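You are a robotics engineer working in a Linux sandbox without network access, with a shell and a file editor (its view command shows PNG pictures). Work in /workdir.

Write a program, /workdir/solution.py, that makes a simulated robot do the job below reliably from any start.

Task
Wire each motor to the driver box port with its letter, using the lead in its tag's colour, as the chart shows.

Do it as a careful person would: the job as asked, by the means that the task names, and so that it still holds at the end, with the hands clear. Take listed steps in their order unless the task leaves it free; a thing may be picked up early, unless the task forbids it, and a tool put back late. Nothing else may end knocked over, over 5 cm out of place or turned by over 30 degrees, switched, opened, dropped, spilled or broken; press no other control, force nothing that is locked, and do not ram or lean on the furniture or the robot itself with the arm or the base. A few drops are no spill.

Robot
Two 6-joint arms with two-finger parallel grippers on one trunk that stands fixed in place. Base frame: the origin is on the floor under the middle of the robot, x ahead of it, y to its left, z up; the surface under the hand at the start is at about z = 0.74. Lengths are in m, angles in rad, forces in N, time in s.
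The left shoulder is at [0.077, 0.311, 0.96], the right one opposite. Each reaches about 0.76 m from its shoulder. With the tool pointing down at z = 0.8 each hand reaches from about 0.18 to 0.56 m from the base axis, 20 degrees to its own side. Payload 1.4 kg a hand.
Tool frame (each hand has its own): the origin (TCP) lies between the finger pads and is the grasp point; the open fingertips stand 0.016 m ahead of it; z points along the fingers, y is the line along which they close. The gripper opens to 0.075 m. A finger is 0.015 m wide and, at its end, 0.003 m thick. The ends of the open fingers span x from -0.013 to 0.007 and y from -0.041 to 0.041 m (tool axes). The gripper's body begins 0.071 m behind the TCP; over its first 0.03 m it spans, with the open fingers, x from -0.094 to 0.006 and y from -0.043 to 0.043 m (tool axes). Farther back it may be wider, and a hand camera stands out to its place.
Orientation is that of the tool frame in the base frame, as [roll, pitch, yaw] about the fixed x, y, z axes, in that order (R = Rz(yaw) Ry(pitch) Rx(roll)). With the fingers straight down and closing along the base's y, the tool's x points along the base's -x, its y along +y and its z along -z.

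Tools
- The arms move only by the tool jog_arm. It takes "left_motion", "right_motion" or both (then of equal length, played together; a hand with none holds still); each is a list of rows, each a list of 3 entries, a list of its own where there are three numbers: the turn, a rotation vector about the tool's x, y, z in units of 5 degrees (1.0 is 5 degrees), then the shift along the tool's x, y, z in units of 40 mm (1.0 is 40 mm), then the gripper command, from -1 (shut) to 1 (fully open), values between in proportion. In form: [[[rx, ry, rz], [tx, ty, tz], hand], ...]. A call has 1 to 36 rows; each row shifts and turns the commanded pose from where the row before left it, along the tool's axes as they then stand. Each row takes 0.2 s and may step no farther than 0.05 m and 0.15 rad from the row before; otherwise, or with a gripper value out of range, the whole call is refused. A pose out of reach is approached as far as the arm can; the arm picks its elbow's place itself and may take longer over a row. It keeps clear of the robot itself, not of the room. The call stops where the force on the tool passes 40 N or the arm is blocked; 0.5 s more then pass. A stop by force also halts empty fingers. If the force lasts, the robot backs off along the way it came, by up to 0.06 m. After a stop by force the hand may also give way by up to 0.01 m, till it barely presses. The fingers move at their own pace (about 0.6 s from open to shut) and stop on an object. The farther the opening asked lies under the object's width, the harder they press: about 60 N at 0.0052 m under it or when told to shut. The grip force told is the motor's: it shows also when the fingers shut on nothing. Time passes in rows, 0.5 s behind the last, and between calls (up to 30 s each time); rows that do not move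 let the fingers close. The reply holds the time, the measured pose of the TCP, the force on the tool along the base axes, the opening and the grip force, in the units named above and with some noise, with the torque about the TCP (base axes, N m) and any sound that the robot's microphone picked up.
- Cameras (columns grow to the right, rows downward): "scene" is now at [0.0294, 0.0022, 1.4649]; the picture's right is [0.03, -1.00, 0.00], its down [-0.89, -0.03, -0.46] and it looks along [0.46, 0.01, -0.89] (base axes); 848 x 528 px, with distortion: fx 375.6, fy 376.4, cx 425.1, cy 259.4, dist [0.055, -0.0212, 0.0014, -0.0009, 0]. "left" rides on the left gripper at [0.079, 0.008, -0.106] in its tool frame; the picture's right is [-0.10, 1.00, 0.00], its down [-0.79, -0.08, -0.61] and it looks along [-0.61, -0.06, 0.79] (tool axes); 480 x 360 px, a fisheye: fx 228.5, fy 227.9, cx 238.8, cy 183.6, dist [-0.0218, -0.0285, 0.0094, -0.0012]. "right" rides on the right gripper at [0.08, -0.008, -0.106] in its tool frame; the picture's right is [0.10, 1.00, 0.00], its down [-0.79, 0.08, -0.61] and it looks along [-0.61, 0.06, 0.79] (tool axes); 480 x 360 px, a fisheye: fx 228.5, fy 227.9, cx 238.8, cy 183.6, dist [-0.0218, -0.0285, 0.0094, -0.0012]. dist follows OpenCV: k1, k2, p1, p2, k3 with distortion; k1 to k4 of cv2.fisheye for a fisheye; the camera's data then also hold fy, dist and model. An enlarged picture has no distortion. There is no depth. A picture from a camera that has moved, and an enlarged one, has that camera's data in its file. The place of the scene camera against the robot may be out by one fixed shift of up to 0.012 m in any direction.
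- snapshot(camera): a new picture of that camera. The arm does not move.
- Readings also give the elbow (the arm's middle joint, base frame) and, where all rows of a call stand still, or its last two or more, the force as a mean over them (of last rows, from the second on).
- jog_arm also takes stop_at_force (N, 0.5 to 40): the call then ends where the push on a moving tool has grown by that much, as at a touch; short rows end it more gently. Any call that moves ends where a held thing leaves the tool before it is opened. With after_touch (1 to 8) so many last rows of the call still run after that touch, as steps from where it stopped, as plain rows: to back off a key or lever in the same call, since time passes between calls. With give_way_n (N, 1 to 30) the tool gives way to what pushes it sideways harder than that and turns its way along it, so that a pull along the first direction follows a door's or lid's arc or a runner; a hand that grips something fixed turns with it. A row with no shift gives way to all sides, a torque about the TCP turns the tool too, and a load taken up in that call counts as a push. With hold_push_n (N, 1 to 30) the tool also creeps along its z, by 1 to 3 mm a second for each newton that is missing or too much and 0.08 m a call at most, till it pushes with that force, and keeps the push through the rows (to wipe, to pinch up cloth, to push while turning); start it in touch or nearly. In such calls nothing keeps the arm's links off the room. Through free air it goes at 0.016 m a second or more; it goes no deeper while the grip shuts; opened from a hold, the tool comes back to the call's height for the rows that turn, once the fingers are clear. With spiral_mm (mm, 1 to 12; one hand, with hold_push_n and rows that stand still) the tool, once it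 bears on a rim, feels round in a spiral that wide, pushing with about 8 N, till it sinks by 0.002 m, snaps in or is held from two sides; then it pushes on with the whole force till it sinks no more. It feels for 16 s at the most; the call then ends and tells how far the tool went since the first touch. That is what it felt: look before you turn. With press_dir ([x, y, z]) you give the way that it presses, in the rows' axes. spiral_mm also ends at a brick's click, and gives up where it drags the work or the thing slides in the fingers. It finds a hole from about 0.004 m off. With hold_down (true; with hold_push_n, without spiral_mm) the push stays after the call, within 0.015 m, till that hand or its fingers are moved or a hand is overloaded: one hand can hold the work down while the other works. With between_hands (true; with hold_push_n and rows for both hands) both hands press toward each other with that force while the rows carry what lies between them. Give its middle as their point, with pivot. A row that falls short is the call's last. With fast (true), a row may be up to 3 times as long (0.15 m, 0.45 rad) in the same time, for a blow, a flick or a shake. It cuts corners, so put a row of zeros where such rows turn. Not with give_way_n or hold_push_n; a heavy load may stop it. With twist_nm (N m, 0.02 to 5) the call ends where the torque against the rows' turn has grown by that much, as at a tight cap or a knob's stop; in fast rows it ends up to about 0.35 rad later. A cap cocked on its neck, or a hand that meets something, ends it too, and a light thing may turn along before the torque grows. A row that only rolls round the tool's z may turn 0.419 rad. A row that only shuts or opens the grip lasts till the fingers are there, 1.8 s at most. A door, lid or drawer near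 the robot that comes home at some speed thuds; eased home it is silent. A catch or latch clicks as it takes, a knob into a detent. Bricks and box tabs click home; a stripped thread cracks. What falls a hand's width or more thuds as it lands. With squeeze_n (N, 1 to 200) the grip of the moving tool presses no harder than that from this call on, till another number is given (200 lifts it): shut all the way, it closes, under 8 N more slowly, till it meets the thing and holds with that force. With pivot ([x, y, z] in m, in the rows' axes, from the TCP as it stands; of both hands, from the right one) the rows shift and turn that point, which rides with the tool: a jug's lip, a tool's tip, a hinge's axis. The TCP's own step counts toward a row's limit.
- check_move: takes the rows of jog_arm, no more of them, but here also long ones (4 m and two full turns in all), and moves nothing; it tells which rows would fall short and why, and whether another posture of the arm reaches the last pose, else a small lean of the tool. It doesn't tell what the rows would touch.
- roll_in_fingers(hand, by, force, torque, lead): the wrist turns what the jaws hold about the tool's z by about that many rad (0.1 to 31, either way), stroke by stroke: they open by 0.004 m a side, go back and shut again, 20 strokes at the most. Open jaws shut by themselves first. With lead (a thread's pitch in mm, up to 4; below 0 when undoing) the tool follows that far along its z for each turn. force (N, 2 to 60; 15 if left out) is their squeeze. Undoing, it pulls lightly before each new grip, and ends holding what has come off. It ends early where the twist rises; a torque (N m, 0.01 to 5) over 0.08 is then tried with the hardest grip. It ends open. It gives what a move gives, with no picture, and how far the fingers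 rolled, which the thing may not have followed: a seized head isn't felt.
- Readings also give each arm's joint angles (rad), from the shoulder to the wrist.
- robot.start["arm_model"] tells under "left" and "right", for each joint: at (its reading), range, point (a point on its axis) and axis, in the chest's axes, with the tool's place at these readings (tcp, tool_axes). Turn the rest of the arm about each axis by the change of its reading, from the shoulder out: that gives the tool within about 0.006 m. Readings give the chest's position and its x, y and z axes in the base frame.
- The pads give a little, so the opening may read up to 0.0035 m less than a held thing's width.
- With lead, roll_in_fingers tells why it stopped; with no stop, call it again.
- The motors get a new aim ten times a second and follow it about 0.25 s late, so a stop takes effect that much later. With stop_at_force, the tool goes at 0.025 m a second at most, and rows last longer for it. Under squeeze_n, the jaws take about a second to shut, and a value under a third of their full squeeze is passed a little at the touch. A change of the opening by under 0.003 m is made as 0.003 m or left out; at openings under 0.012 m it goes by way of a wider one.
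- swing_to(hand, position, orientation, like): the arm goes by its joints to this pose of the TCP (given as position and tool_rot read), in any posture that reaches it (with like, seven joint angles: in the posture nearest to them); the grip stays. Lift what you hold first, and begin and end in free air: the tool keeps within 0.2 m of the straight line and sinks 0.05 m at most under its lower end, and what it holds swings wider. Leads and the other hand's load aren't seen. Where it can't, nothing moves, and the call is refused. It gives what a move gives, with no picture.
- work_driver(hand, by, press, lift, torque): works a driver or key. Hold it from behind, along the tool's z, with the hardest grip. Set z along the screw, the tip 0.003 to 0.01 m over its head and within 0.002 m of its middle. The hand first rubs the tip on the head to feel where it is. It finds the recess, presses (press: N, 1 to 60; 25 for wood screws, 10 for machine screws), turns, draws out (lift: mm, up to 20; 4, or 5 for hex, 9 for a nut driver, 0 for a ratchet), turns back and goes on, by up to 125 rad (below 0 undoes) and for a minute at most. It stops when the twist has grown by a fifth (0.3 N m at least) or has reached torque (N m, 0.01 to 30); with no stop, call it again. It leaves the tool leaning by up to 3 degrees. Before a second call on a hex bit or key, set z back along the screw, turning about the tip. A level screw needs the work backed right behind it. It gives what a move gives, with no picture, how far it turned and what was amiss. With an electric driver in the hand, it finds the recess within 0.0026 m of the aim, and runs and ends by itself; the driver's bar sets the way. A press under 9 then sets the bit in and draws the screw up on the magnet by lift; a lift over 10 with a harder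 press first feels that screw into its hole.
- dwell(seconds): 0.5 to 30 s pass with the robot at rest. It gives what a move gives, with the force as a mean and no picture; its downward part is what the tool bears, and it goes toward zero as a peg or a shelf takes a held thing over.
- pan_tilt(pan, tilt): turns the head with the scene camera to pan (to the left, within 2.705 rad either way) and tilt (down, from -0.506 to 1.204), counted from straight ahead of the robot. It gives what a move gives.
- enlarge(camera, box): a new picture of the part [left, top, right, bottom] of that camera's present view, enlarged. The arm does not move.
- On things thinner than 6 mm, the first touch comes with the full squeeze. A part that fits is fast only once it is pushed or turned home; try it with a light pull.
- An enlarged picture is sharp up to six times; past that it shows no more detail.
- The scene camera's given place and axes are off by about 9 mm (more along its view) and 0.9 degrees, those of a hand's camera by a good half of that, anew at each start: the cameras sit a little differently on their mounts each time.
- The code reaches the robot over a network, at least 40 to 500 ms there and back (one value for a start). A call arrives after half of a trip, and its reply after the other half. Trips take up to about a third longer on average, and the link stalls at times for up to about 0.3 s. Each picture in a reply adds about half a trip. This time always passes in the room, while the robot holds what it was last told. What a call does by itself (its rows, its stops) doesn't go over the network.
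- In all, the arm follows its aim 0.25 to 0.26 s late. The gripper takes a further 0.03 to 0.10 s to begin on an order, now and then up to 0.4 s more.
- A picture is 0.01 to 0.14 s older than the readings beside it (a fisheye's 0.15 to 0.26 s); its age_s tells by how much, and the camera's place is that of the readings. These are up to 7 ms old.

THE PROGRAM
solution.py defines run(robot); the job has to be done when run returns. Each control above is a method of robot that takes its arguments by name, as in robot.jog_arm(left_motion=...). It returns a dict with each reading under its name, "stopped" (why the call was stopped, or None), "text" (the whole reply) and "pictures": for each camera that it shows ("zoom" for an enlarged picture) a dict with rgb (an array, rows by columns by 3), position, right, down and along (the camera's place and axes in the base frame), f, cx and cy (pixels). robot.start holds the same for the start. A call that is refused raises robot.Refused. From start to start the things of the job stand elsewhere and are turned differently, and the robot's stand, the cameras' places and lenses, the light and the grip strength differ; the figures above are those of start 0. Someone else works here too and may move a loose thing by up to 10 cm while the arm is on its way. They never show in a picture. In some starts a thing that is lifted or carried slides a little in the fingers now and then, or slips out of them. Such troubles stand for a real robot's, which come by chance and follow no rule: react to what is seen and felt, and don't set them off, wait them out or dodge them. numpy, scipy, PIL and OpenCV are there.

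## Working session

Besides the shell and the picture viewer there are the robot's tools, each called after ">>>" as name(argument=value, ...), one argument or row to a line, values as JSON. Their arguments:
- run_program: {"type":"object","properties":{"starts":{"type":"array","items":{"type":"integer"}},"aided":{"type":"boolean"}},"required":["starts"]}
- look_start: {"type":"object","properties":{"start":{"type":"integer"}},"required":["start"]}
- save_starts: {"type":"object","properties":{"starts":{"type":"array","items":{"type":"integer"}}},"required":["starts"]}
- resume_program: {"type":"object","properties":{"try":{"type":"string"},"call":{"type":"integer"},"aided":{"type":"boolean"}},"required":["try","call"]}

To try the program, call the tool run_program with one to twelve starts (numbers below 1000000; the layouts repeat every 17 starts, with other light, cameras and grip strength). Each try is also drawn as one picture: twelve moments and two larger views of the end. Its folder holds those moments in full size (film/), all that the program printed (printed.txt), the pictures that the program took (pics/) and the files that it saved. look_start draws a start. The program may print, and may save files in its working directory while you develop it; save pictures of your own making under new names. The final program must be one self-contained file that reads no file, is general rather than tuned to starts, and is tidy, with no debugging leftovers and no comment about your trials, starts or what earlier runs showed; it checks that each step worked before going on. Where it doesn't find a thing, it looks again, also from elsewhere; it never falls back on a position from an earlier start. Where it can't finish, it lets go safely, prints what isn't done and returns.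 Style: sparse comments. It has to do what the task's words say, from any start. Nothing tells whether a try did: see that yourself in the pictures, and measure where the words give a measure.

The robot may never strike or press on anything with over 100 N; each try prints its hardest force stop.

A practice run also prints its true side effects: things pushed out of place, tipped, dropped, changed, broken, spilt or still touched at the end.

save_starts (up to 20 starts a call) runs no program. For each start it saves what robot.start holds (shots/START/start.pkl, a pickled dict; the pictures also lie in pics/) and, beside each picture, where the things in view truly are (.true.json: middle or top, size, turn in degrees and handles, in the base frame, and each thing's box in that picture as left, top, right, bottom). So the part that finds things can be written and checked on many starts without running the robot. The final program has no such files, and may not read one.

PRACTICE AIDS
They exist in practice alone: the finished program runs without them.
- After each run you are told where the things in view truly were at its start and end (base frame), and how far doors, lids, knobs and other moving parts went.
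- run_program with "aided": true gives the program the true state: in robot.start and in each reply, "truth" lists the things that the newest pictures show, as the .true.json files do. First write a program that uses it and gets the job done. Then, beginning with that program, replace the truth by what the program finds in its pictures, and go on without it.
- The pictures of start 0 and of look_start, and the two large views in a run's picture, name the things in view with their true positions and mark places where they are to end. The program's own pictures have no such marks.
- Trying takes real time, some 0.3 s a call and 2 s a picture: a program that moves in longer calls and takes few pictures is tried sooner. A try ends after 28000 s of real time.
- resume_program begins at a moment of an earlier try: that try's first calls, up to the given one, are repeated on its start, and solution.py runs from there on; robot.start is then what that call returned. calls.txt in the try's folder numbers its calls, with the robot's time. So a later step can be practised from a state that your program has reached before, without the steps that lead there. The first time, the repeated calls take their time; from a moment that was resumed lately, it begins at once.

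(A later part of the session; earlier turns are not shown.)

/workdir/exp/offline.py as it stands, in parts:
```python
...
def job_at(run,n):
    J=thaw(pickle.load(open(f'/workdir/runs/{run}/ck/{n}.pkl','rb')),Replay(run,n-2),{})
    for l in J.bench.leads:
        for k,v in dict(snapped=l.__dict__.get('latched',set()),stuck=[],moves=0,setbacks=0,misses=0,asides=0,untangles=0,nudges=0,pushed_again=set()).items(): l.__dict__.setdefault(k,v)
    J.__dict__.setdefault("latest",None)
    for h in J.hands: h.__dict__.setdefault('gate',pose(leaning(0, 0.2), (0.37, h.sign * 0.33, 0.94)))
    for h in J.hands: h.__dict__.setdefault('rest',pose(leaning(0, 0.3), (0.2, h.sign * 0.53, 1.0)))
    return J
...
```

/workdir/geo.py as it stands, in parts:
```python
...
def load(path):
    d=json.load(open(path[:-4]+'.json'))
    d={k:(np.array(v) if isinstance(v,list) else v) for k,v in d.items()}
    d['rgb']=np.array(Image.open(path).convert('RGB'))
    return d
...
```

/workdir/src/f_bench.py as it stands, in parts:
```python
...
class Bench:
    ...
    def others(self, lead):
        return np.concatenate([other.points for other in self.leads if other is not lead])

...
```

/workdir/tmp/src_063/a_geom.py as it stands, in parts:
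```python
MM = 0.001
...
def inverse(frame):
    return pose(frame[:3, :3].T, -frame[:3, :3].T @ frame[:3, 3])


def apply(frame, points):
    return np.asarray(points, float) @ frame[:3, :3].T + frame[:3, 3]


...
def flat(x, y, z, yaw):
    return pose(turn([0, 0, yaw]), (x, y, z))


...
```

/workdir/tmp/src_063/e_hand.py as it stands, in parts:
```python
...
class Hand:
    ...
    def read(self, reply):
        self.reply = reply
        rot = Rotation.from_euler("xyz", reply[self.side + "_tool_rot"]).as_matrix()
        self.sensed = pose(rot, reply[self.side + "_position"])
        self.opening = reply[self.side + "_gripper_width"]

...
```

```bash
cd /workdir && cat src/h_job.py
```

```text
MOST_MOVES = 30  # for one plug
NOSE = np.array([17 * MM, 0, 0])
SEARCH = np.array([(0, 0), (0, 0), (0, 1.2), (0, -1.2), (1.2, 0), (-1.2, 0)]) * MM
ROCKING = np.radians([(3, 0), (0, 3), (-3, 0), (0, -3), (3, 0), (0, 3), (-3, 0), (0, -3), (0, 0)])


def squared(held):
    """A plug's pose in the tool frame once the fingers have centred and squared it."""
    nose, side = unit(held[:3, 0] * (1, 0, 1)), np.sign(held[:3, 1]) * (0, 1, 0)
    return pose(np.c_[nose, side, np.cross(nose, side)], held[:3, 3] * (1, 0, 1))


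class Mating:
    """A held plug and its socket. The fit is tight, so the plug is rocked while it is pushed."""

    def __init__(self, hand, seat, aside):
        self.hand, self.seat, self.aside = hand, seat, aside

    def tool(self, back, rock=(0, 0)):
        nose = pose(turn([0, *rock]), NOSE + (-back, *self.aside))
        return self.seat @ nose @ pose(at=-NOSE) @ inverse(self.hand.held)

    def miss(self):
        return apply(inverse(self.seat) @ self.hand.tool @ self.hand.held, NOSE) - NOSE - (0, *self.aside)

    def push(self, force, rock=(0, 0)):
        return self.hand.pressing(self.tool(3 * MM, rock), force * self.seat[:3, 0], apply(self.seat, NOSE))

    def rock(self, force):
        """Rocks the plug under a push or pull; returns what was heard."""
        ramp = [self.push(share * force) for share in np.linspace(0, 1, 2 + int(abs(force) / 3.5))]
        return self.hand.jog(ramp + [self.push(force, rock) for rock in ROCKING] + ramp[-2::-1], may_stop=True)

    def holds(self, pull):
        depth = self.miss()[0]
        self.hand.jog([self.push(-pull / 2), self.push(-pull)], may_stop=True)
        note('  pulled', self.miss() * 1000)  #D
        return self.miss()[0] > max(depth - 6 * MM, -0.012)

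    def drive_home(self, latched):
        """Returns whether the plug stays in the socket, and whether it was heard to snap; a latched one is silent."""
        self.hand.jog([pose(at=self.hand.lag) @ self.hand.as_read(self.tool(back * MM)) for back in (7, 5, 3)])
        note('  touched', self.miss() * 1000, true(self.hand))  #D
        if np.abs(self.miss()[1:]).max() > 2 * MM and self.miss()[0] < -6 * MM:
            return False, False
        for force in (11, 15, 19, 23):
            snapped = "snap" in self.rock(force)
            note('  pushed', self.miss() * 1000, force, self.hand.strayed and 'stop' or None, true(self.hand), snapped)  #D
            if not self.holds(3):
                return False, False
            if snapped or latched:
                self.hand.jog([self.push(force) for force in (2, 6, 9, 11, 11, 11, 8, 4, 0)], may_stop=True)
                return True, snapped
        for pull in (4, 7):
            self.rock(-pull)
            if not self.holds(3):
                return False, False
        return True, "snap" in self.rock(15)


class Job:
    def __init__(self, robot):
        self.robot = robot
        self.bench = Bench(robot)
        self.hands = [Hand(robot, side) for side in ("left", "right")]
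        self.planner = Planner(self.bench, self.hands)
        self.latest = None

    def prepare(self):
        for hand in self.hands:
            hand.park()
        if not self.bench.look_anew():
            raise Setback("the driver box and the motors were not found")
        for hand in self.hands:
            for y in (0.15, 0.1, 0.2):
                hand.order = FULL_OPENING
                hand.move(self.bench.rig @ pose(leaning(0, 0.2), (-0.16, hand.sign * y, 0.125)))
                if hand.find_fingers() and self.see_rig(hand, hand.sign * y, reach=0.045):
                    break
            hand.park()

    def fit_rig(self, hand, view, guess, leeway, **stages):
        """Fits the rig in a hand's view, leaving out what plugs cover."""
        bench, unmasked = self.bench, view.blocked.copy()
        plugs = [guess @ inverse(bench.rig) @ bench.seat(y) for lead in bench.leads for y in lead.seated + lead.stuck]
        for plug in plugs + ([] if hand.held is None else [hand.tool @ hand.held]):
            block(view, apply(plug, np.r_[corners(PLUG_BODY), corners(PLUG_CONE)]), 0.7 * MM)
        fit = fit_model(view, bench.model, guess, leeway, **stages)
        view.blocked = unmasked
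        return fit

    def see_rig(self, hand, y, reach=0.0):
        """Learns where the hand truly is from its view of the rig around y; returns that view."""
        rig = self.bench.rig
        if reach:
            view = hand.look()
            edges = self.bench.model(self.bench.local(view.eye))[0][0]
            edges, toward = edges.pick(np.abs(edges.points[:, 1] - y) < 0.14), unit(apply(rig, (0, y, 0.03)) - view.eye)
            slides = [slide_model(view, edges, "white", turned_about(view.eye, toward * roll) @ rig, reach)
                      for roll in np.radians(np.arange(-10, 11, 2.5))]
            fits = [self.fit_rig(hand, view, guess, [0.015] * 3 + [0.05] * 3, stages=(4, 3, 3, 2, 1.4, 1, 1))
                    for _, guess in sorted(slides, key=lambda slide: -slide[0])[:2]]
            fit = max(fits, key=lambda fit: fit.share)
            note(' wide rig %.2f %d' % (fit.share, fit.support))  #D
            if fit.share < 0.42:
                return None
            hand.learn(rig @ inverse(fit.frame) @ hand.tool)
        view = hand.look_closely(apply(rig, (0, y, 0.03)), 0.06)
        fit = self.fit_rig(hand, view, rig, [0.005] * 3 + [0.015] * 3, stages=(3, 2, 2, 1.4, 1, 1))
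        note(' rig %.2f %d' % (fit.share, fit.support), 'moved at socket', (apply(inverse(rig) @ fit.frame, (0, y, SOCKET_Z)) - (0, y, SOCKET_Z)) * 1000)  #D
        if fit.share < 0.38 or fit.support < 25:
            return view if reach else None
        view.camera = rig @ inverse(fit.frame) @ view.camera
        hand.learn(rig @ inverse(fit.frame) @ hand.tool)
        note('  offset', hand.offset * 1000, np.degrees(turn_of(hand.skew)))  #D
        return view

    def see_held(self, hand, colour, view=None):
        """Finds how the plug lies in the fingers."""
        plug, leeway = hand.tool @ squared(hand.held), [0.003, 0.001, 0.003, 0.04, 0.1, 0.005]
        view = (view or hand.look_closely(plug[:3, 3], 0.028)).only(colour)
        fits = [fit_model(view, PlugModel(colour), plug, leeway, stages) for stages in ((1.4, 1, 1), (3, 2, 1.4, 1, 1))]
        fit = max(fits, key=lambda fit: fit.share - 0.6 * gap(fit.frame, plug)[1])
        if fit.share < 0.75 or fit.support < 14:
            note('  held fit poor %.2f %d' % (fit.share, fit.support))  #D
            view = hand.look_closely(plug[:3, 3], 0.03).only(colour)
            guesses = [plug @ pose(turn([0, pitch, 0]), (0, 0, z)) for pitch in np.radians(np.arange(-40, 41, 10))
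                       for z in (0, -4 * MM, 4 * MM, -8 * MM)]
            fit = fit_plug(view, colour, guesses, [0.005, 0.002, 0.005, 0.05, 0.2, 0.005])
        note('  held', show(plug_grasp(40) @ inverse(hand.tool) @ fit.frame), '%.2f %d' % (fit.share, fit.support), hand.opening)  #D
        if fit.share < 0.6 or fit.support < 12 or not 0.0132 < hand.opening < 0.019:
            raise Setback(f"the {colour} plug is not in the fingers as it should be")
        hand.held = inverse(hand.tool) @ fit.frame

    def close_in(self, hand, grasp, plug, colour):
        """Brings the open fingers to a pose on a plug, looking on the way; returns where the plug lies."""
        def tool_on(plug):
            roll, pitch = np.clip(np.arcsin(plug[2, :2])[::-1] * (1, -1), (-0.12, -0.12), (0.12, 0.35))
            return flat(*plug[:3, 3], heading(plug)) @ pose(turn([roll, pitch, 0])) @ grasp

        hand.order = PICK_OPENING
        hand.move(*hand.round_body(plug), lifted(plug @ grasp, 0.1), lifted(plug @ grasp, 0.04))
        fit = plug_near(hand.look_closely(plug[:3, 3], 0.055).only(colour), colour, plug)
        if fit is None:
            raise Setback(f"the {colour} plug is not where it was seen")
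        note(' seen', show(inverse(plug) @ fit.frame), '%.2f %.2f' % (fit.share, fit.agreement))  #D
        hand.creep(lifted(tool_on(fit.frame), 0.016))
        for _ in range(4):
            plug = fit.frame
            view = hand.look_closely(plug[:3, 3], 0.03).only(colour)
            fit = fit_plug(view, colour, [plug], [0.005] * 3 + [0.08, 0.08, 0.1])
            if fit.share < 0.55 or fit.share + fit.agreement < 1.2:
                raise Setback(f"the {colour} plug is no longer between the fingers")
            tool = tool_on(fit.frame)
            miss = fit.frame[:3, :3].T @ (apply(hand.tool, APEX) - apply(tool, APEX))
            note(' plug %.2f %.2f' % (fit.share, fit.agreement), eul(fit.frame), 'miss', miss * 1000)  #D
            if np.all(np.abs(miss) < np.array([2.5, 4.5, 2]) * MM):
                break
            hand.creep(tool, 2 * MM)
        if np.abs(miss).max() > 7 * MM:
            raise Setback(f"the fingers do not get around the {colour} plug")
        return fit.frame

    def take(self, hand, grasp, plug, colour):
        plug = self.close_in(hand, grasp, plug, colour)
        hand.set_opening(0.0)
        hand.held = squared(inverse(hand.tool) @ plug)

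    def nudge(self, lead, hand, pinch, opening, plug, shift):
        """Pinches a crowded plug where the fingers have room, and shifts it."""
        note('NUDGE', lead.colour, hand.side, opening, show(inverse(self.bench.rig) @ plug), shift * 1000)  #D
        REC.colour = lead.colour  #D
        lead.misses += 1
        plug = self.close_in(hand, lifted(pinch, 0.012), plug, lead.colour)
        tool = flat(*plug[:3, 3], heading(plug)) @ pinch
        hand.set_opening(opening)
        hand.creep(lifted(tool, 0.01), MM)
        hand.creep(tool, MM)
        hand.look_closely(plug[:3, 3], 0.03)  #D
        hand.set_opening(0.0, force=20)
        hand.look_closely(plug[:3, 3], 0.03)  #D
        note(' before', true(hand), hand.opening, (hand.tool[:3, 3] - tool[:3, 3]) * 1000)  #D
        hand.held = pose(at=APEX)
        if hand.opening < 0.7 * MM:
            raise Setback(f"the fingers missed the {lead.colour} plug")
        shifted = pose(at=shift) @ hand.tool
        hand.move(lifted(hand.tool, 0.006), lifted(shifted, 0.006), speed=0.06)
        hand.creep(shifted, 2 * MM)
        hand.look_closely(plug[:3, 3], 0.05)  #D
        note(' slid', true(hand))  #D
        lead.misses = 0
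        self.let_go(hand)

    def draw_out(self, hand):
        """Draws the held plug back, nose down, so that it does not take up a cable that lies over its nose."""
        plug = hand.tool @ hand.held
        tipped = turned_about(apply(plug, NOSE), 0.3 * plug[:3, 1] * np.sign(plug[2, 2])) @ hand.tool
        drawn = pose(at=2 * MM * UP - 0.018 * plug[:3, 0]) @ tipped
        note(' draw out', self.planner.passes(hand, [tipped, drawn]))  #D
        if self.planner.passes(hand, [tipped, drawn]):
            hand.move(tipped, drawn, speed=0.1)

    def see_both(self, hand, colour, y, reach):
        """Finds the socket and the held plug, and checks that the fingers leave the plug's front free."""
        view = self.see_rig(hand, y, reach) or self.see_rig(hand, y, 0.035)
        if view is None:
            raise Setback("the socket is not to be seen")
        self.see_held(hand, colour, view)
        apex, *front = apply(inverse(hand.held), np.array([APEX, (-0.008, 0, 0.016), (-0.036, 0, -0.017)]))
        front_covered = max(point[0] for point in front) > PLUG_BODY[1, 0] - MM
        if front_covered or apex[0] < PLUG_BODY[0, 0] - 2 * MM or apex[2] > 2 * MM:
            raise Setback(f"the {colour} plug is held badly")
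        note('  place', show(inverse(self.bench.seat(y)) @ hand.tool @ hand.held), true(hand))  #D

    def line_up(self, mating, colour, y):
        """Brings the plug's nose up to the socket's mouth in short steps, looking after each."""
        hand = mating.hand
        self.see_both(hand, colour, y, 0.025)
        hand.creep(mating.tool(0.028))
        hand.creep(mating.tool(0.02))
        self.see_both(hand, colour, y, 0.0)
        for back in np.array([16.5, 14.5, 13, 12, 11.2, 10.5, 10, 9.5]) * MM:
            hand.creep(mating.tool(back))
            if back < 15 * MM:
                self.see_rig(hand, y)
            note('  near', mating.miss() * 1000, show(inverse(mating.seat) @ hand.tool @ hand.held), true(hand))  #D
            if mating.miss()[0] > -12 * MM and np.abs(mating.miss()[1:]).max() < 0.6 * MM:
                break

    def insert(self, hand, lead, y, started):
        for aside in SEARCH:
            mating = Mating(hand, self.bench.seat(y), aside)
            if started:
                self.see_rig(hand, y, 0.025)
            else:
                self.line_up(mating, lead.colour, y)
            stays, snapped = mating.drive_home(latched=started and y in lead.snapped)
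            lead.snapped.discard(y)
            if snapped:
                lead.snapped.add(y)
            if stays:
                hand.jog([pose(at=hand.lag) @ hand.sensed], may_stop=True)
                return
            hand.move(mating.tool(0.04), speed=0.1)
            started = False
        raise Setback(f"the {lead.colour} plug did not go into its socket")

    def let_go(self, hand):
        hand.set_opening(0.028)
        hand.held = None
        hand.move(pose(at=self.bench.rig[:3, :3] @ (-0.008, 0, 0.045)) @ hand.tool, speed=0.12)

    def carry(self, lead, hand, grasp, plug, way, socket):
        """Takes a plug along the way and into the socket; with no socket, lays it down."""
        note('CARRY', lead.colour, hand.side, socket, *(show(inverse(self.bench.rig) @ stop) for stop in [plug] + way))  #D
        REC.colour = lead.colour  #D
        lead.misses += 1
        self.take(hand, grasp, plug, lead.colour)
        if way:
            if distances(apply(plug, NOSE), self.bench.others(lead)) < 0.012:
                self.draw_out(hand)
            hand.move(lifted(hand.tool, 0.025), speed=0.12)
            self.see_held(hand, lead.colour)
            hand.move(*(stop @ inverse(hand.held) for stop in way[:len(way) - (socket is None)]), speed=0.16)
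        lead.misses = 0
        if socket is None:
            hand.move(way[-1] @ inverse(hand.held), speed=0.03, may_stop=True)
        else:
            self.insert(hand, lead, socket, started=not way)
        self.let_go(hand)

    def tow(self, lead, hand, grip, way, _):
        """Takes the lead by its cable and pulls it along the way."""
        note('TOW', lead.colour, hand.side, *(show(inverse(self.bench.rig) @ stop) for stop in [grip] + way[::3] + way[-1:]))  #D
        lead.misses += 1
        hand.order = PICK_OPENING
        hand.move(*hand.round_body(grip), lifted(grip, 0.11), lifted(grip, 0.035))
        tip = apply(grip, APEX)
        view = hand.look_closely(tip, 0.05)
        self.bench.hide_rig(view)
        near = [frame[:3, 3] for frame in strands(coloured_points(view, lead.colour, TABLE_Z + CABLE_RADIUS))
                if abs(frame[:3, 0] @ grip[:3, 1]) < 0.4]
        if distances(tip, near) > 0.035:
            raise Setback(f"the {lead.colour} cable is not where it was seen")
        cable = min(near, key=lambda point: norm(point - tip))
        note(' cable', (cable - tip) * 1000)  #D
        grip = pose(at=(cable - tip) * (1, 1, 0)) @ grip
        room = min(distances(cable, without_specks(coloured_points(view, colour, cable[2])))
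                   for colour in COLOURS if colour != lead.colour)
        hand.order = float(np.clip(2 * room - 0.01, 0.016, PICK_OPENING))
        hand.move(lifted(grip, 0.016), speed=0.1)
        hand.move(lifted(grip, -0.011), speed=0.015, may_stop=True)
        hand.move(lifted(grip, hand.tool[2, 3] - grip[2, 3] - 4 * MM), may_stop=True)
        hand.set_opening(0.0, force=20)
        note(' gripped', hand.opening, show(inverse(grip) @ hand.tool), hand.reply[hand.side + '_grip_force'])  #D
        hand.held = pose(at=APEX)
        if hand.opening < 0.7 * MM:
            raise Setback(f"the fingers missed the {lead.colour} cable")
        hand.move(*way, speed=0.14)
        lead.misses = 0
        self.let_go(hand)

    def put_down(self, hand):
        """After a setback: lays whatever the hand holds on the table and lets go."""
        x, y, _ = self.bench.local(apply(hand.tool, APEX))
        back = min(0.0, LANE - x) if abs(y) < RIG_END + 0.03 and x < 0.02 else 0.0
        hand.move(pose(at=self.bench.rig[:3, :3] @ (back, 0, 0)) @ hand.tool, speed=0.1)
        hand.move(lifted(hand.tool, TABLE_Z + 4 * MM - apply(hand.tool, APEX)[2]), speed=0.1)
        self.let_go(hand)

    def step(self, lead):
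        """Brings one lead a step further."""
        lead.moves += 1
        move = self.planner.next_move(lead)
        if move is None:
            self.bench.look_anew()
            raise Setback(f"the {lead.colour} lead is out of sight or reach")
        {Carry: self.carry, Tow: self.tow, Nudge: self.nudge}[type(move)](*move)

    def urgency(self, lead):
        """Orders the leads so that no loose plug is covered by another's cable.

        Those that change sides go to their ports first, then to their motors, the upper one first. A lead that
        has got into the lane before the sockets is dealt with before others are drawn over it.
        """
        x, y, _ = self.bench.local(lead.points).T
        in_lane = np.sum((x < 0) & (np.abs(y) < RIG_END - 0.05)) > 0.3 * len(x)
        if lead.changes_side is None and len(y):
            lead.changes_side = np.median(y) * lead.motor < 0
        if lead.changes_side:
            stage = 4 if lead.seated else 1 if in_lane else 3
        else:
            stage = 0 if lead.seated else 2 if in_lane else 5
        return lead.setbacks // 6 + lead.moves // 18, not lead.stuck, stage, lead is not self.latest

    def clear_away(self):
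        """Leaves both hands empty and out of the head camera's way."""
        for hand in self.hands:
            if hand.held is not None:
                with suppress(Setback):
                    self.put_down(hand)
            if hand.held is not None:
                hand.set_opening(PICK_OPENING)
                hand.held = None
            with suppress(self.robot.Refused):
                hand.park()

    def work(self):
        for _ in range(70):
            self.bench.survey()
            checkpoint(self)  #D
            if LIMIT and REC.t > LIMIT: return  #D
            todo = [lead for lead in self.bench.leads if lead.empty and lead.moves < MOST_MOVES]
            if not todo:
                return
            lead = self.latest = min(todo, key=self.urgency)
            try:
                self.step(lead)
                lead.setbacks = 0
            except Exception as setback:
                lead.setbacks += 1
                note('SETBACK', setback, '' if isinstance(setback, Setback) else __import__('traceback').format_exc())  #D
                print("Trying again:", setback)
                if STRICT: return  #D
            self.clear_away()


def run(robot):
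    robot = Recorder(robot)  #D
    job = Job(robot)
    robot.job = job  #D
    try:
        job.prepare()
        job.work()
    except Exception as setback:
        note('SETBACK', setback, __import__('traceback').format_exc())  #D
        print("Not done:", setback)
        job.clear_away()
    for lead in job.bench.leads:
        if lead.empty:
            print(f"Not done: motor {lead.letter} is not wired to port {lead.letter} with the {lead.colour} lead.")
```

```bash
cd /workdir && cat exp/t74.py exp/again.py exp/show.sh build.sh final.sh; cat exp/t72.py
```

```text
exec(open('/workdir/exp/offline.py').read())
note=lambda *a:None
R=pickle.load(open('/workdir/tmp/around.pkl','rb'))
for p in R:
    x,y,_=np.concatenate([v for k,v in p['pts'].items() if k!=p['colour']]).T*1000
    bb=(abs(x+7)<13)&(abs(y)<22)
    if max(len(set(x[bb&(s*y>0)]//2)) for s in (1,-1))<8: continue
    J=job_at(p['run'],p['ck']); b=J.bench; b.views=[]; lead=[l for l in b.leads if l.colour==p['colour']][0]; h=[h for h in J.hands if h.side==p['side']][0]
    plug=b.rig@flat(*np.array(p['v'][:3])*MM,np.radians(p['v'][5]))
    m=J.planner.nudge(lead,h,plug_grasp(40),plug)
    print(p['run'][:3],p['run'][9:],p['ck'],m and ('T' if m.opening<0.02 else 'H','%.0f'%(1000*distances(apply(plug,FINGER_SPOTS)+m.shift,b.others(lead)).min())),end=' | ')
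# resume harness: ./build.sh exp/again.py "RUN,CK,MORE='055_start1060',167,200" ; resume at call CK-2; MORE = seconds to run
def run(robot):
    global LIMIT
    job=restore(robot,RUN,CK)
    now=job.robot.dwell(seconds=0.5); LIMIT=REC.t+MORE
    for l in job.bench.leads:
        for k,v in dict(snapped=l.__dict__.get('latched',set()),stuck=[],moves=0,setbacks=0,misses=0,asides=0,untangles=0,nudges=0,pushed_again=set()).items(): l.__dict__.setdefault(k,v)
    job.__dict__.setdefault('latest',None)
    for h in job.hands:
        h.read(now); h.__dict__.setdefault('strayed',False); h.lens.__dict__.setdefault('brightness',100)
        h.__dict__.setdefault('gate',pose(leaning(0, 0.2), (0.37, h.sign * 0.33, 0.94)))
        if gap(h.sensed,h.aim)[0]>0.012: h.strayed=True; h.aim=h.sensed; h.park()
    job.work()
#!/bin/bash
cut -c1-120 /workdir/runs/$1*/log.txt | grep "NUDGE\|CARRY\|TOW\|SETBACK\|before\|slid\|pop" | awk '/slid/{l=$0;next} {if(l)print l; l=""; print} END{if(l)print l}' | head -${2:-24}
#!/bin/bash
# build.sh [python statements or extra files]: debug build of src + exp/dbg.py into solution.py
cd /workdir
python3 - "$@" <<'PY'
import sys,glob,os
parts=[open(f).read().strip('\n') if os.path.exists(f) else f for f in sorted(glob.glob('src/*.py'))+['exp/dbg.py']+sys.argv[1:]]
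open('solution.py','w').write('\n\n\n'.join(parts)+'\n')
PY
python3 -m py_compile solution.py
#!/bin/bash
# final.sh [out]: src without the debug lines, as one file
cd /workdir
python3 - "${1:-solution.py}" <<'PY'
import sys,glob
parts=[''.join(l for l in open(f) if not l.rstrip().endswith('#D')).strip('\n') for f in sorted(glob.glob('src/*.py'))]
open(sys.argv[1],'w').write('\n\n\n'.join(parts)+'\n')
PY
python3 -m py_compile "${1:-solution.py}"
# t72.py run lo hi -> hand pictures of a debug run
from PIL import Image,ImageDraw
import glob,sys
fs=[f for f in sorted(glob.glob(f'/workdir/runs/{sys.argv[1]}/p/*')) if int(sys.argv[2])<=int(f.split('/')[-1][:4])<=int(sys.argv[3])][:16]
W=Image.new('RGB',(1600,300*((len(fs)+3)//4)))
for k,f in enumerate(fs):
    im=Image.open(f); im.thumbnail((400,300)); ImageDraw.Draw(im).text((3,3),f.split('/')[-1],fill='yellow'); W.paste(im,(k%4*400,k//4*300))
W.save('/workdir/tmp/a.png')
```

```bash
cd /workdir && cat src/e_hand.py
```

```text
JOINTS = [0, 1, 3, 4, 5, 6]
STIFFNESS = np.array([80.0, 80.0, 80.0, 10.0, 10.0, 10.0])  # N m per rad
DOWNWARD = np.diag([-1.0, 1.0, -1.0])


class Setback(Exception):
    """A step did not go as planned, so the scene has to be looked at anew."""


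def leaning(yaw, lean):
    """The tool pointing down and forward by lean, with its camera behind it."""
    return turn([0, 0, yaw]) @ turn([0, -lean, 0]) @ DOWNWARD


def lifted(frame, height):
    return pose(at=(0, 0, height)) @ frame


def between(start, end, share):
    rot = start[:3, :3] @ turn(share * turn_of(start[:3, :3].T @ end[:3, :3]))
    return pose(rot, start[:3, 3] + share * (end[:3, 3] - start[:3, 3]))


def gap(start, end):
    return norm(end[:3, 3] - start[:3, 3]), norm(turn_of(start[:3, :3].T @ end[:3, :3]))


class Arm:
    def __init__(self, start, side):
        model = start["arm_model"][side]
        chest = pose(np.array(start["chest axes"]).T, start["chest position"])
        self.home = np.array(model["at"])[JOINTS]
        self.limits = np.array(model["range"])[JOINTS]
        self.points = apply(chest, np.array(model["point"])[JOINTS])
        self.axes = unit(np.array(model["axis"])[JOINTS] @ chest[:3, :3].T)
        self.tool = chest @ pose(turn(turn_of(np.array(model["tool_axes"]).T)), model["tcp"])

    def forward(self, angles):
        frame, points, axes = np.eye(4), [], []
        for point, axis, rot in zip(self.points, self.axes, turn(self.axes * (angles - self.home)[:, None])):
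            points.append(apply(frame, point))
            axes.append(frame[:3, :3] @ axis)
            frame = frame @ pose(rot, point - rot @ point)
        return frame @ self.tool, np.array(points), np.array(axes)

    def solve(self, target, angles=None):
        """Joint angles for a tool pose, or None where it is out of reach."""
        if angles is None:
            toward = target[:2, 3] - self.points[0, :2]
            swing = np.arctan2(toward[1], toward[0]) * self.axes[0, 2]
            angles = np.array([swing, 0.6, 1.8, 0.4, 1.57, 0.0])
        for _ in range(25):
            frame, points, axes = self.forward(angles)
            miss = np.r_[target[:3, 3] - frame[:3, 3], 0.3 * turn_of(target[:3, :3] @ frame[:3, :3].T)]
            if norm(miss) < 2e-5:
                return angles
            jacobian = np.r_[np.cross(axes, frame[:3, 3] - points).T, 0.3 * axes.T]
            change = jacobian.T @ np.linalg.solve(jacobian @ jacobian.T + 1e-5 * np.eye(6), miss)
            angles = np.clip(angles + change * min(1.0, 0.6 / np.abs(change).max()), *self.limits.T)
        return None

    def ease(self, target):
        """How far (rad) the pose keeps from the joints' ends and a stretched elbow; below 0 out of reach."""
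        angles = self.solve(target)
        if angles is None:
            return -1.0
        room = np.minimum(angles - self.limits[:, 0], self.limits[:, 1] - angles)
        return float(min(3 * room.min(), angles[2] - 0.35))


class Hand:
    """One arm. Poses given to it are true ones; its readings are off by offset and skew."""

    def __init__(self, robot, side):
        self.robot, self.side = robot, side
        self.sign = 1 if side == "left" else -1
        self.arm = Arm(robot.start, side)
        self.read(robot.start)
        self.aim = self.sensed.copy()
        self.order = min(self.opening, FULL_OPENING)
        self.camera = inverse(self.sensed) @ camera_pose(robot.start["pictures"][side])
        self.offset, self.skew, self.lag = np.zeros(3), np.eye(3), np.zeros(3)
        self.held, self.strayed = None, False
        self.rest = pose(leaning(0, 0.3), (0.2, self.sign * 0.53, 1.0))
        self.gate = pose(leaning(0, 0.2), (0.37, self.sign * 0.33, 0.94))
        self.lens = View(robot.start["pictures"][side])

    def read(self, reply):
        self.reply = reply
        rot = Rotation.from_euler("xyz", reply[self.side + "_tool_rot"]).as_matrix()
        self.sensed = pose(rot, reply[self.side + "_position"])
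        self.opening = reply[self.side + "_gripper_width"]

    @property
    def tool(self):
        return pose(self.sensed[:3, :3] @ self.skew, self.sensed[:3, 3] + self.offset)

    def as_read(self, tool):
        return pose(tool[:3, :3] @ self.skew.T, tool[:3, 3] - self.offset)

    def learn(self, tool):
        """Takes in the tool's true pose as a picture showed it."""
        self.skew = self.sensed[:3, :3].T @ tool[:3, :3]
        self.offset = tool[:3, 3] - self.sensed[:3, 3]

    def rows(self, aims):
        grip = float(np.clip(2 * self.order / FULL_OPENING - 1, -1, 1))
        steps = [inverse(start) @ end for start, end in zip([self.aim] + aims, aims)]
        rows = [[(turn_of(step[:3, :3]) / np.radians(5)).tolist(), (step[:3, 3] / 0.04).tolist(), grip]
                for step in steps]
        return {self.side + "_motion": rows}

    def jog(self, aims, may_stop=False, **options):
        """Plays a row for each aim, or several where one would be too long; returns what was heard."""
        steps, heard = [], ""
        for start, aim in zip([self.aim] + aims, aims):
            count = max(1, int(np.ceil(np.max(np.divide(gap(start, aim), (0.049, 0.145))))))
            steps += [between(start, aim, (i + 1) / count) for i in range(count)]
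        for first in range(0, len(steps), 36):
            batch = steps[first:first + 36]
            reply = self.robot.jog_arm(**self.rows(batch), **options)
            self.read(reply)
            self.aim, heard = batch[-1], heard + str(reply.get("heard", ""))
            if reply["stopped"] or "out of reach" in reply["text"]:
                self.read(self.robot.dwell(seconds=0.6))
                self.aim, self.lag, self.strayed = self.sensed, np.zeros(3), True
                if may_stop:
                    break
                raise Setback(f"the {self.side} arm did not get there: {reply['stopped'] or 'out of reach'}")
        return heard

    def round_body(self, tool):
        """The stops between the hand's rest and a pose that keep the arm off the trunk."""
        return [self.gate] if self.sign * tool[1, 3] < 0.3 else []

    def could_go(self, *tools):
        """Asks the robot whether the hand can go from rest through these poses and back."""
        stops = (*self.round_body(tools[0]), *tools, *self.round_body(tools[-1]), self.rest)
        aims = [self.as_read(tool) for tool in stops]
        try:
            return "fall short" not in self.robot.check_move(**self.rows(aims))["text"]
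        except self.robot.Refused:
            return False

    def park(self):
        if gap(self.sensed, self.rest)[0] > 0.05:
            with suppress(Setback):
                raised = lifted(self.tool, max(0.0, TABLE_Z + 0.1 - self.tool[2, 3]))
                self.move(raised, *self.round_body(self.tool), self.rest)
        shift, angle = gap(self.sensed, self.aim)
        if self.strayed or shift > 0.01 or angle > 0.035:  # near the trunk, rows can fall short untold
            self.read(self.robot.swing_to(hand=self.side, position=self.rest[:3, 3].tolist(),
                                          orientation=Rotation.from_matrix(self.rest[:3, :3]).as_euler("xyz").tolist(),
                                          like=np.insert(self.arm.solve(self.rest), 2, 0).tolist()))
            self.strayed = bool(self.reply["stopped"])
            self.aim = self.sensed if self.strayed else self.rest

    def move(self, *tools, speed=0.24, may_stop=False):
        """Goes through true tool poses on straight lines, starting and ending gently."""
        stops = [self.aim] + [self.as_read(tool) for tool in tools]
        lengths = [max(shift / (0.2 * speed), angle / min(0.14, 0.8 * speed), 1e-6)
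                   for shift, angle in itertools.starmap(gap, zip(stops, stops[1:]))]
        marks = np.r_[0, np.cumsum(lengths)]
        count = int(np.ceil(marks[-1] + (1.5 if marks[-1] > 1 else 0)))
        pace = np.minimum(np.minimum(np.arange(count), np.arange(count)[::-1]) * 0.4 + 0.45, 1)
        aims = []
        for mark in np.cumsum(pace) / pace.sum() * marks[-1]:
            leg = min(np.searchsorted(marks, mark), len(lengths)) - 1
            aims.append(between(stops[leg], stops[leg + 1], (mark - marks[leg]) / lengths[leg]))
        self.lag = np.zeros(3)
        self.jog(aims, may_stop)
        if self.strayed:  # after a stop, only a rest in free air tells where the command lies
            self.aim = self.sensed

    def creep(self, tool, tolerance=np.inf):
        """A short step, with the command led by as much as the soft joints have stayed behind."""
        for _ in range(4):
            goal = pose(at=self.lag) @ self.as_read(tool)
            count = int(gap(self.aim, goal)[0] / 0.008) + 1
            self.jog([between(self.aim, goal, (i + 1) / count) for i in range(count)])
            miss = tool[:3, 3] - self.tool[:3, 3]
            self.lag = np.clip(self.lag + 0.75 * miss, -0.012, 0.012)
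            if norm(miss) < tolerance:
                break

    def pressing(self, tool, force, point):
        """The aim at which the joints, bent by a force at point, leave the tool in its pose."""
        angles = self.arm.solve(self.as_read(tool))
        if angles is None:
            raise Setback("the socket is out of reach")
        _, points, axes = self.arm.forward(angles)
        torques = np.cross(axes, point - self.offset - points) @ force
        return pose(at=self.lag) @ self.arm.forward(angles + torques / STIFFNESS)[0]

    def set_opening(self, opening, force=200):
        self.order = opening
        self.jog([self.aim], may_stop=True, squeeze_n=force)

    def can_reach(self, *tools):
        return all(self.arm.ease(self.as_read(tool)) > 0.12 for tool in tools)

    def view(self, picture):
        view = View(picture, self.tool @ self.camera, shade=min(70, 0.72 * self.lens.brightness))
        for hull in hand_hulls(self.opening):
            block(view, apply(self.tool, hull), 0.8 * MM)
        return view

    def look(self):
        return self.view(self.robot.snapshot(camera=self.side)["pictures"][self.side])

    def look_closely(self, point, half_width):
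        self.lens.camera = self.tool @ self.camera
        middle = np.clip(self.lens.project(point), 60, self.lens.size - 60)
        half = np.clip(half_width * self.lens.focal[0] / norm(point - self.lens.eye), 30, 120)
        box = np.r_[np.maximum(middle - half, 0), np.minimum(middle + half, self.lens.size)]
        return self.view(self.robot.enlarge(camera=self.side, box=[int(v) for v in box])["pictures"]["zoom"])

    def find_fingers(self):
        """Corrects the camera's place on the tool from where it sees the fingertips."""
        view = self.look_closely(apply(self.tool, APEX), self.opening / 2 + 0.025)
        view.camera, view.blocked = self.camera, 0 * view.blocked
        parts = [(finger_edges(self.opening), "grey")]
        toward = unit(APEX - view.eye)
        across = unit(np.cross(toward, FRONT))
        shifts = grid(np.arange(-20, 21, 2), np.arange(-13, 14), np.arange(-13, 14)) * MM
        frame = best_shift(view, parts, np.eye(4), shifts @ [toward, across, np.cross(toward, across)], 0.7 * MM)
        fit = fit_model(view, lambda eye: parts, frame, [0.01] * 3 + [0.004] * 3, stages=(2, 1.4, 1, 1))
        if fit.share > 0.7:
            self.camera = inverse(fit.frame) @ self.camera
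        return fit.share > 0.7
```

```bash
cd /workdir && cat > exp/t75.py <<'E'
exec(open('/workdir/exp/offline.py').read())
note=lambda *a:None
from PIL import Image,ImageDraw
R=pickle.load(open('/workdir/tmp/around.pkl','rb'))
tiles=[]
for p in R:
    x,y,_=np.concatenate([v for k,v in p['pts'].items() if k!=p['colour']]).T*1000
    bb=(abs(x+7)<13)&(abs(y)<22)
    if max(len(set(x[bb&(s*y>0)]//2)) for s in (1,-1))<8: continue
    im=Image.new('RGB',(240,200),'white'); d=ImageDraw.Draw(im)
    T=lambda x,y:(150+2.5*x,100-2.5*y)
    for k,v in p['pts'].items():
        for a,b,_ in v*1000:
            u,w=T(a,b); d.ellipse((u-1,w-1,u+1,w+1),fill={'yellow':'orange'}.get(k,k))
    d.rectangle((*T(-13,8),*T(13,-8)),outline='black'); d.rectangle((*T(-38,10.5),*T(-16,-10.5)),outline='magenta')
    n=np.sum((abs(x+27)<11)&(abs(y)<10.5)); n2=np.sum((abs(x+29)<9)&(abs(y)<9.5))
    d.text((2,2),f"{p['run'][:3]} {p['run'][9:]} {p['ck']} n={n},{n2}",fill='black'); d.rectangle((0,0,239,199),outline='grey')
    tiles.append(im)
print(len(tiles))
W=Image.new('RGB',(240*7,200*((len(tiles)+6)//7)),'white')
for k,t in enumerate(tiles): W.paste(t,(k%7*240,k//7*200))
W.save('/workdir/tmp/a.png')
E
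./build.sh && python3 exp/t75.py && python3 exp/t74.py
```

```text
31
032 316 247 ('H', '12') | 032 316 273 ('H', '19') | 032 333 244 ('H', '15') | 032 333 434 ('H', '2') | 032 333 457 ('T', '22') | 032 333 478 ('T', '13') | 032 333 543 ('T', '14') | 033 356 116 ('H', '13') | 033 367 355 ('H', '16') | 033 384 247 ('H', '15') | 038 514 284 ('H', '29') | 038 517 109 ('H', '11') | 038 517 314 ('H', '24') | 038 517 402 ('H', '21') | 038 517 429 ('H', '20') | 038 517 470 ('T', '21') | 038 517 1217 ('H', '12') | 038 517 1370 ('H', '16') | 038 517 1397 ('H', '18') | 038 522 143 ('H', '20') | 039 613 802 ('T', '17') | 039 623 202 ('H', '22') | 039 623 229 ('T', '21') | 039 623 274 ('H', '19') | 039 626 321 ('H', '23') | 044 747 129 ('H', '20') | 044 758 266 ('H', '17') | 044 764 110 ('H', '13') | 044 809 250 ('H', '19') | 044 826 246 ('H', '16') | 055 1060 167 ('H', '18') | 
```

View /workdir/tmp/a.png

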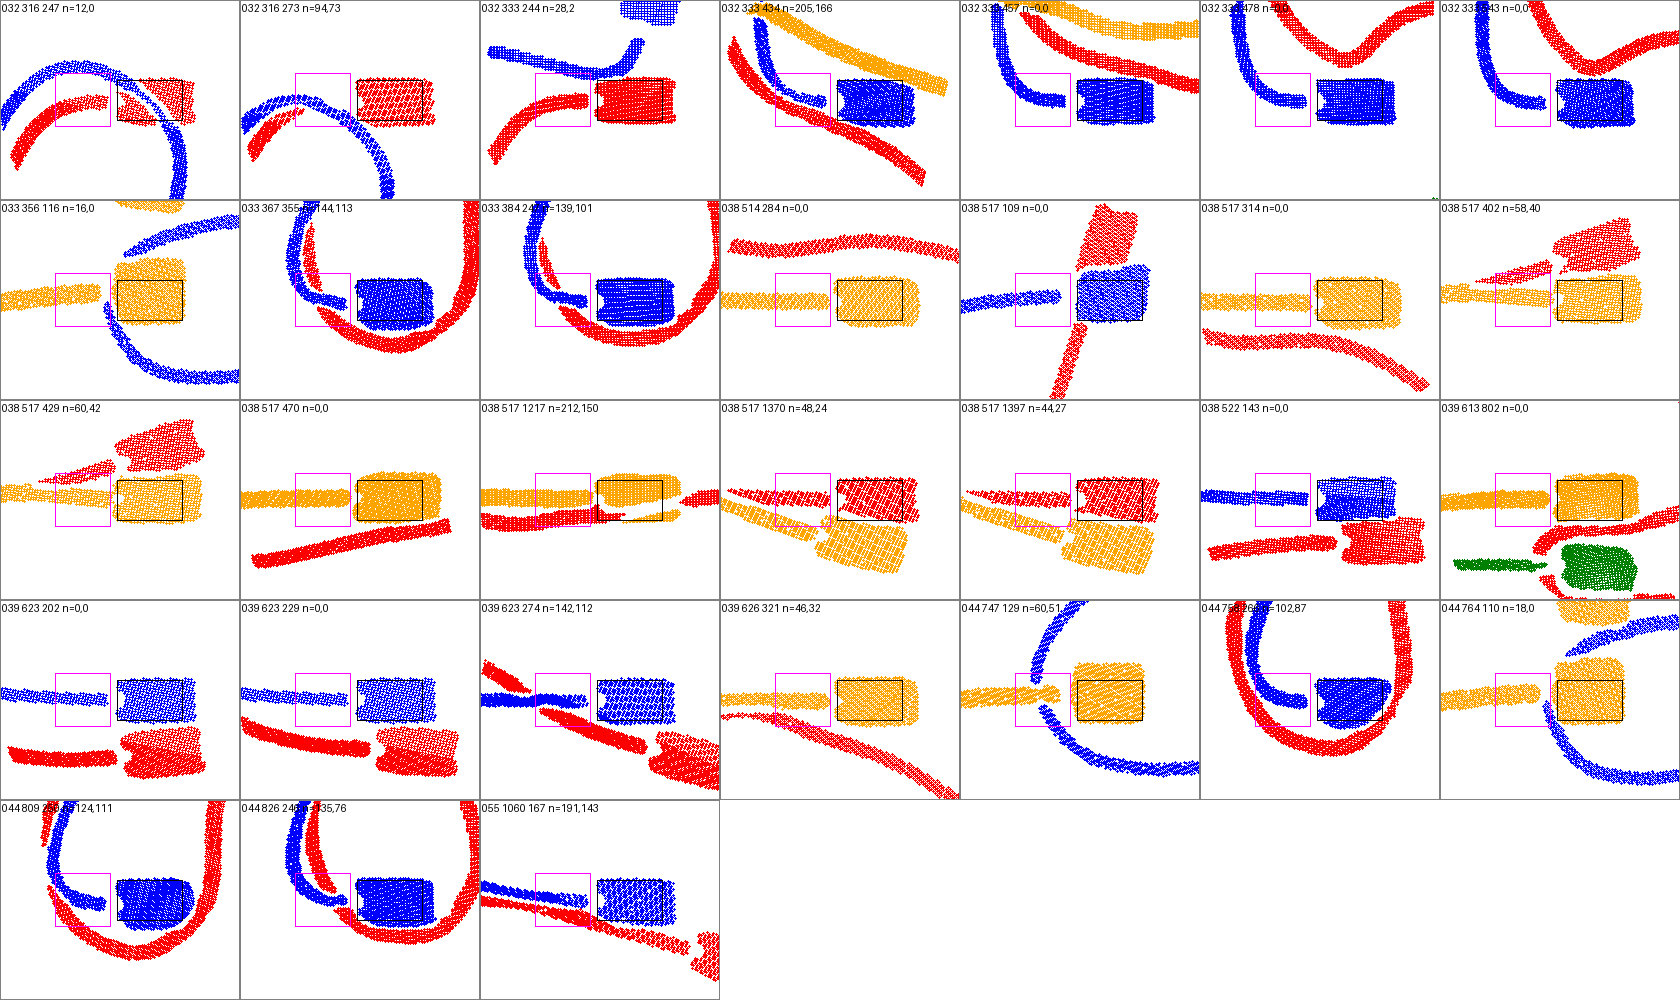

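```bash
cd /workdir && cat > exp/t76.py <<'E'
exec(open('/workdir/exp/offline.py').read())
note=lambda *a:None
from PIL import Image,ImageDraw
R=pickle.load(open('/workdir/tmp/around.pkl','rb'))
tiles=[]
for p in R:
    x,y,_=np.concatenate([v for k,v in p['pts'].items() if k!=p['colour']]).T*1000
    bb=(abs(x+7)<13)&(abs(y)<22)
    if max(len(set(x[bb&(s*y>0)]//2)) for s in (1,-1))<8: continue
    J=job_at(p['run'],p['ck']); b=J.bench; lead=[l for l in b.leads if l.colour==p['colour']][0]
    plug=b.rig@flat(*np.array(p['v'][:3])*MM,np.radians(p['v'][5]))
    im=Image.new('RGB',(240,200),'white'); d=ImageDraw.Draw(im)
    T=lambda x,y:(150+2.5*x,100-2.5*y)
    for l in b.leads:
        for a,c,_ in apply(inverse(plug),l.points)*1000 if len(l.points) else []:
            u,w=T(a,c); d.ellipse((u-1,w-1,u+1,w+1),fill={'yellow':'orange'}.get(l.colour,l.colour))
    x,y,_=apply(inverse(plug),b.others(lead)).T*1000
    d.rectangle((*T(-13,8),*T(13,-8)),outline='black'); d.rectangle((*T(-38,10.5),*T(-16,-10.5)),outline='magenta')
    n=np.sum((abs(x+27)<11)&(abs(y)<10.5)); n2=np.sum((abs(x+29)<9)&(abs(y)<9.5))
    d.text((2,2),f"{p['run'][:3]} {p['run'][9:]} {p['ck']} n={n},{n2} m={lead.misses}",fill='black'); d.rectangle((0,0,239,199),outline='grey')
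    tiles.append(im)
W=Image.new('RGB',(240*7,200*((len(tiles)+6)//7)),'white')
for k,t in enumerate(tiles): W.paste(t,(k%7*240,k//7*200))
W.save('/workdir/tmp/a.png')
E
python3 exp/t76.py; cat src/d_leads.py | head -90
```

```text
class Patch:
    """The pixels around a place where a plug may be, for judging poses by the colours they predict."""

    def __init__(self, view, colour, centre):
        self.eye = view.eye
        across = unit(np.cross(centre - view.eye, view.camera[:3, 1]))
        steps = np.arange(-30, 30.1, 1.2) * MM
        points = centre + grid(steps, steps) @ [across, np.cross(unit(centre - view.eye), across)]
        pixels = view.project(points)
        self.rays, self.seen = unit(points - view.eye), view.sees(pixels, 0)
        tint, rgb = sample(view.tint(colour), pixels), sample(view.rgb, pixels)
        pale = np.clip((rgb.min(1) / GREY - 1.0) / 0.3, 0, 1)
        dark = np.clip((0.8 - rgb.max(1) / GREY) / 0.25, 0, 1)
        self.votes = (2 * np.c_[tint, pale, dark, tint] - 1) * (1, 1.5, 1.5, 0.7) * self.seen[:, None]

    def match(self, plug):
        """The sum of the votes for a plug in that pose, and the share of its pixels that agree."""
        parts = [PLUG_BODY, PLUG_NOSE, PLUG_CONE, PLUG_TAIL]
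        hits = ray_hits(parts, apply(inverse(plug), self.eye), self.rays @ plug[:3, :3])
        covered = np.isfinite(hits.min(1)) & self.seen
        votes = self.votes[covered, hits[covered].argmin(1)]
        return float(votes.sum()), float(np.sum(votes > 0) / max(len(votes), 40))


def on_level(view, pixels, z):
    rays = view.rays(pixels)
    return view.eye + rays * ((z - view.eye[2]) / np.minimum(rays[:, 2], -0.02))[:, None]


def thick_spots(view, colour, z):
    """The middles, at height z, of the patches of a colour that are too thick to be cable."""
    mask = ((view.tint(colour) > 0.5) & (view.blocked < 0.01)).astype(np.uint8)
    if not len(rows):
        return np.zeros((0, 3))
    pixels = np.c_[columns, rows]
    size = norm(on_level(view, pixels, z) - view.eye) / view.focal[0]
    width = 2 * int(4.5 * MM / np.median(size)) + 1
    bridged = cv2.morphologyEx(mask, cv2.MORPH_CLOSE, np.ones((width, width), np.uint8)) & (view.blocked > 0.01)
    filled = cv2.morphologyEx(mask | bridged, cv2.MORPH_CLOSE, np.ones((3, 3), np.uint8))
    cores = np.zeros_like(mask)
    cores[rows, columns] = (cv2.distanceTransform(filled, cv2.DIST_L2, 5)[rows, columns] - 0.5) * size > 3.7 * MM
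    cores = cv2.morphologyEx(cores, cv2.MORPH_CLOSE, np.ones((width, width), np.uint8)) & (cores | bridged)
    _, labels, stats, _ = cv2.connectedComponentsWithStats(cores)
    middles = []
    for label in np.argsort(-stats[1:, cv2.CC_STAT_AREA])[:8] + 1:
        core = np.argwhere(labels == label)[:, ::-1]
        middles.append(core.mean(0))
        along = (core - core.mean(0)) @ np.linalg.svd(core - core.mean(0), full_matrices=False)[2][0]
        if np.ptp(along) * norm(on_level(view, core[:1], z) - view.eye) > 0.025 * view.focal[0]:  # two plugs that touch
            middles += [core[along > 0].mean(0), core[along < 0].mean(0)]
    return on_level(view, np.array(middles), z) if middles else np.zeros((0, 3))


def fit_plug(view, colour, guesses, leeway):
    """Refines the guesses that match best; returns the best fit, with its match as agreement."""
    patch = Patch(view, colour, guesses[0][:3, 3])
    model, fits = PlugModel(colour), []
    for guess in sorted(guesses, key=lambda plug: -patch.match(plug)[0])[:3]:
        across = unit(np.cross(guess[:3, 3] - view.eye, UP))
        steps = np.arange(-5, 5.1, 0.7) * MM
        shifts = grid(steps, steps) @ [across, np.cross(UP, across)]
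        guess = best_shift(view, model(apply(inverse(guess), view.eye)), guess, shifts, 0.7 * MM)
        fit = fit_model(view, model, guess, leeway)
        fit.votes, fit.agreement = patch.match(fit.frame)
        fits.append(fit)
    return max(fits, key=lambda fit: fit.votes * (0.5 + fit.share))


def lying_poses(middle, table_z):
    """A plug flat on the table, on its broad or its narrow side, in every direction."""
    return [flat(*middle[:2], table_z + height, yaw) @ pose(turn([roll, 0, 0]))
            for roll, height in ((0, PLUG_BODY[1, 2]), (np.pi / 2, PLUG_BODY[1, 1]))
            for yaw in np.radians(np.arange(0, 360, 12))]


def find_plugs(view, colour, table_z, leeway):
    """The plugs of a colour that lie on the table, the surest first."""
    spots = thick_spots(view, colour, table_z + PLUG_BODY[1, 2])
    fits = [fit_plug(view, colour, lying_poses(spot, table_z), leeway) for spot in spots]
    found = []
    for fit in sorted(fits, key=lambda fit: -fit.agreement - fit.share):
        if fit.agreement > 0.75 and fit.share > 0.5 and all(gap(fit.frame, other.frame)[0] > 0.011 for other in found):
            found.append(fit)
    return found


def plug_near(view, colour, expected):
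    """The plug that lies about as expected, though it may be propped up by its cable; or None."""
    middle = expected[:3, 3]
```

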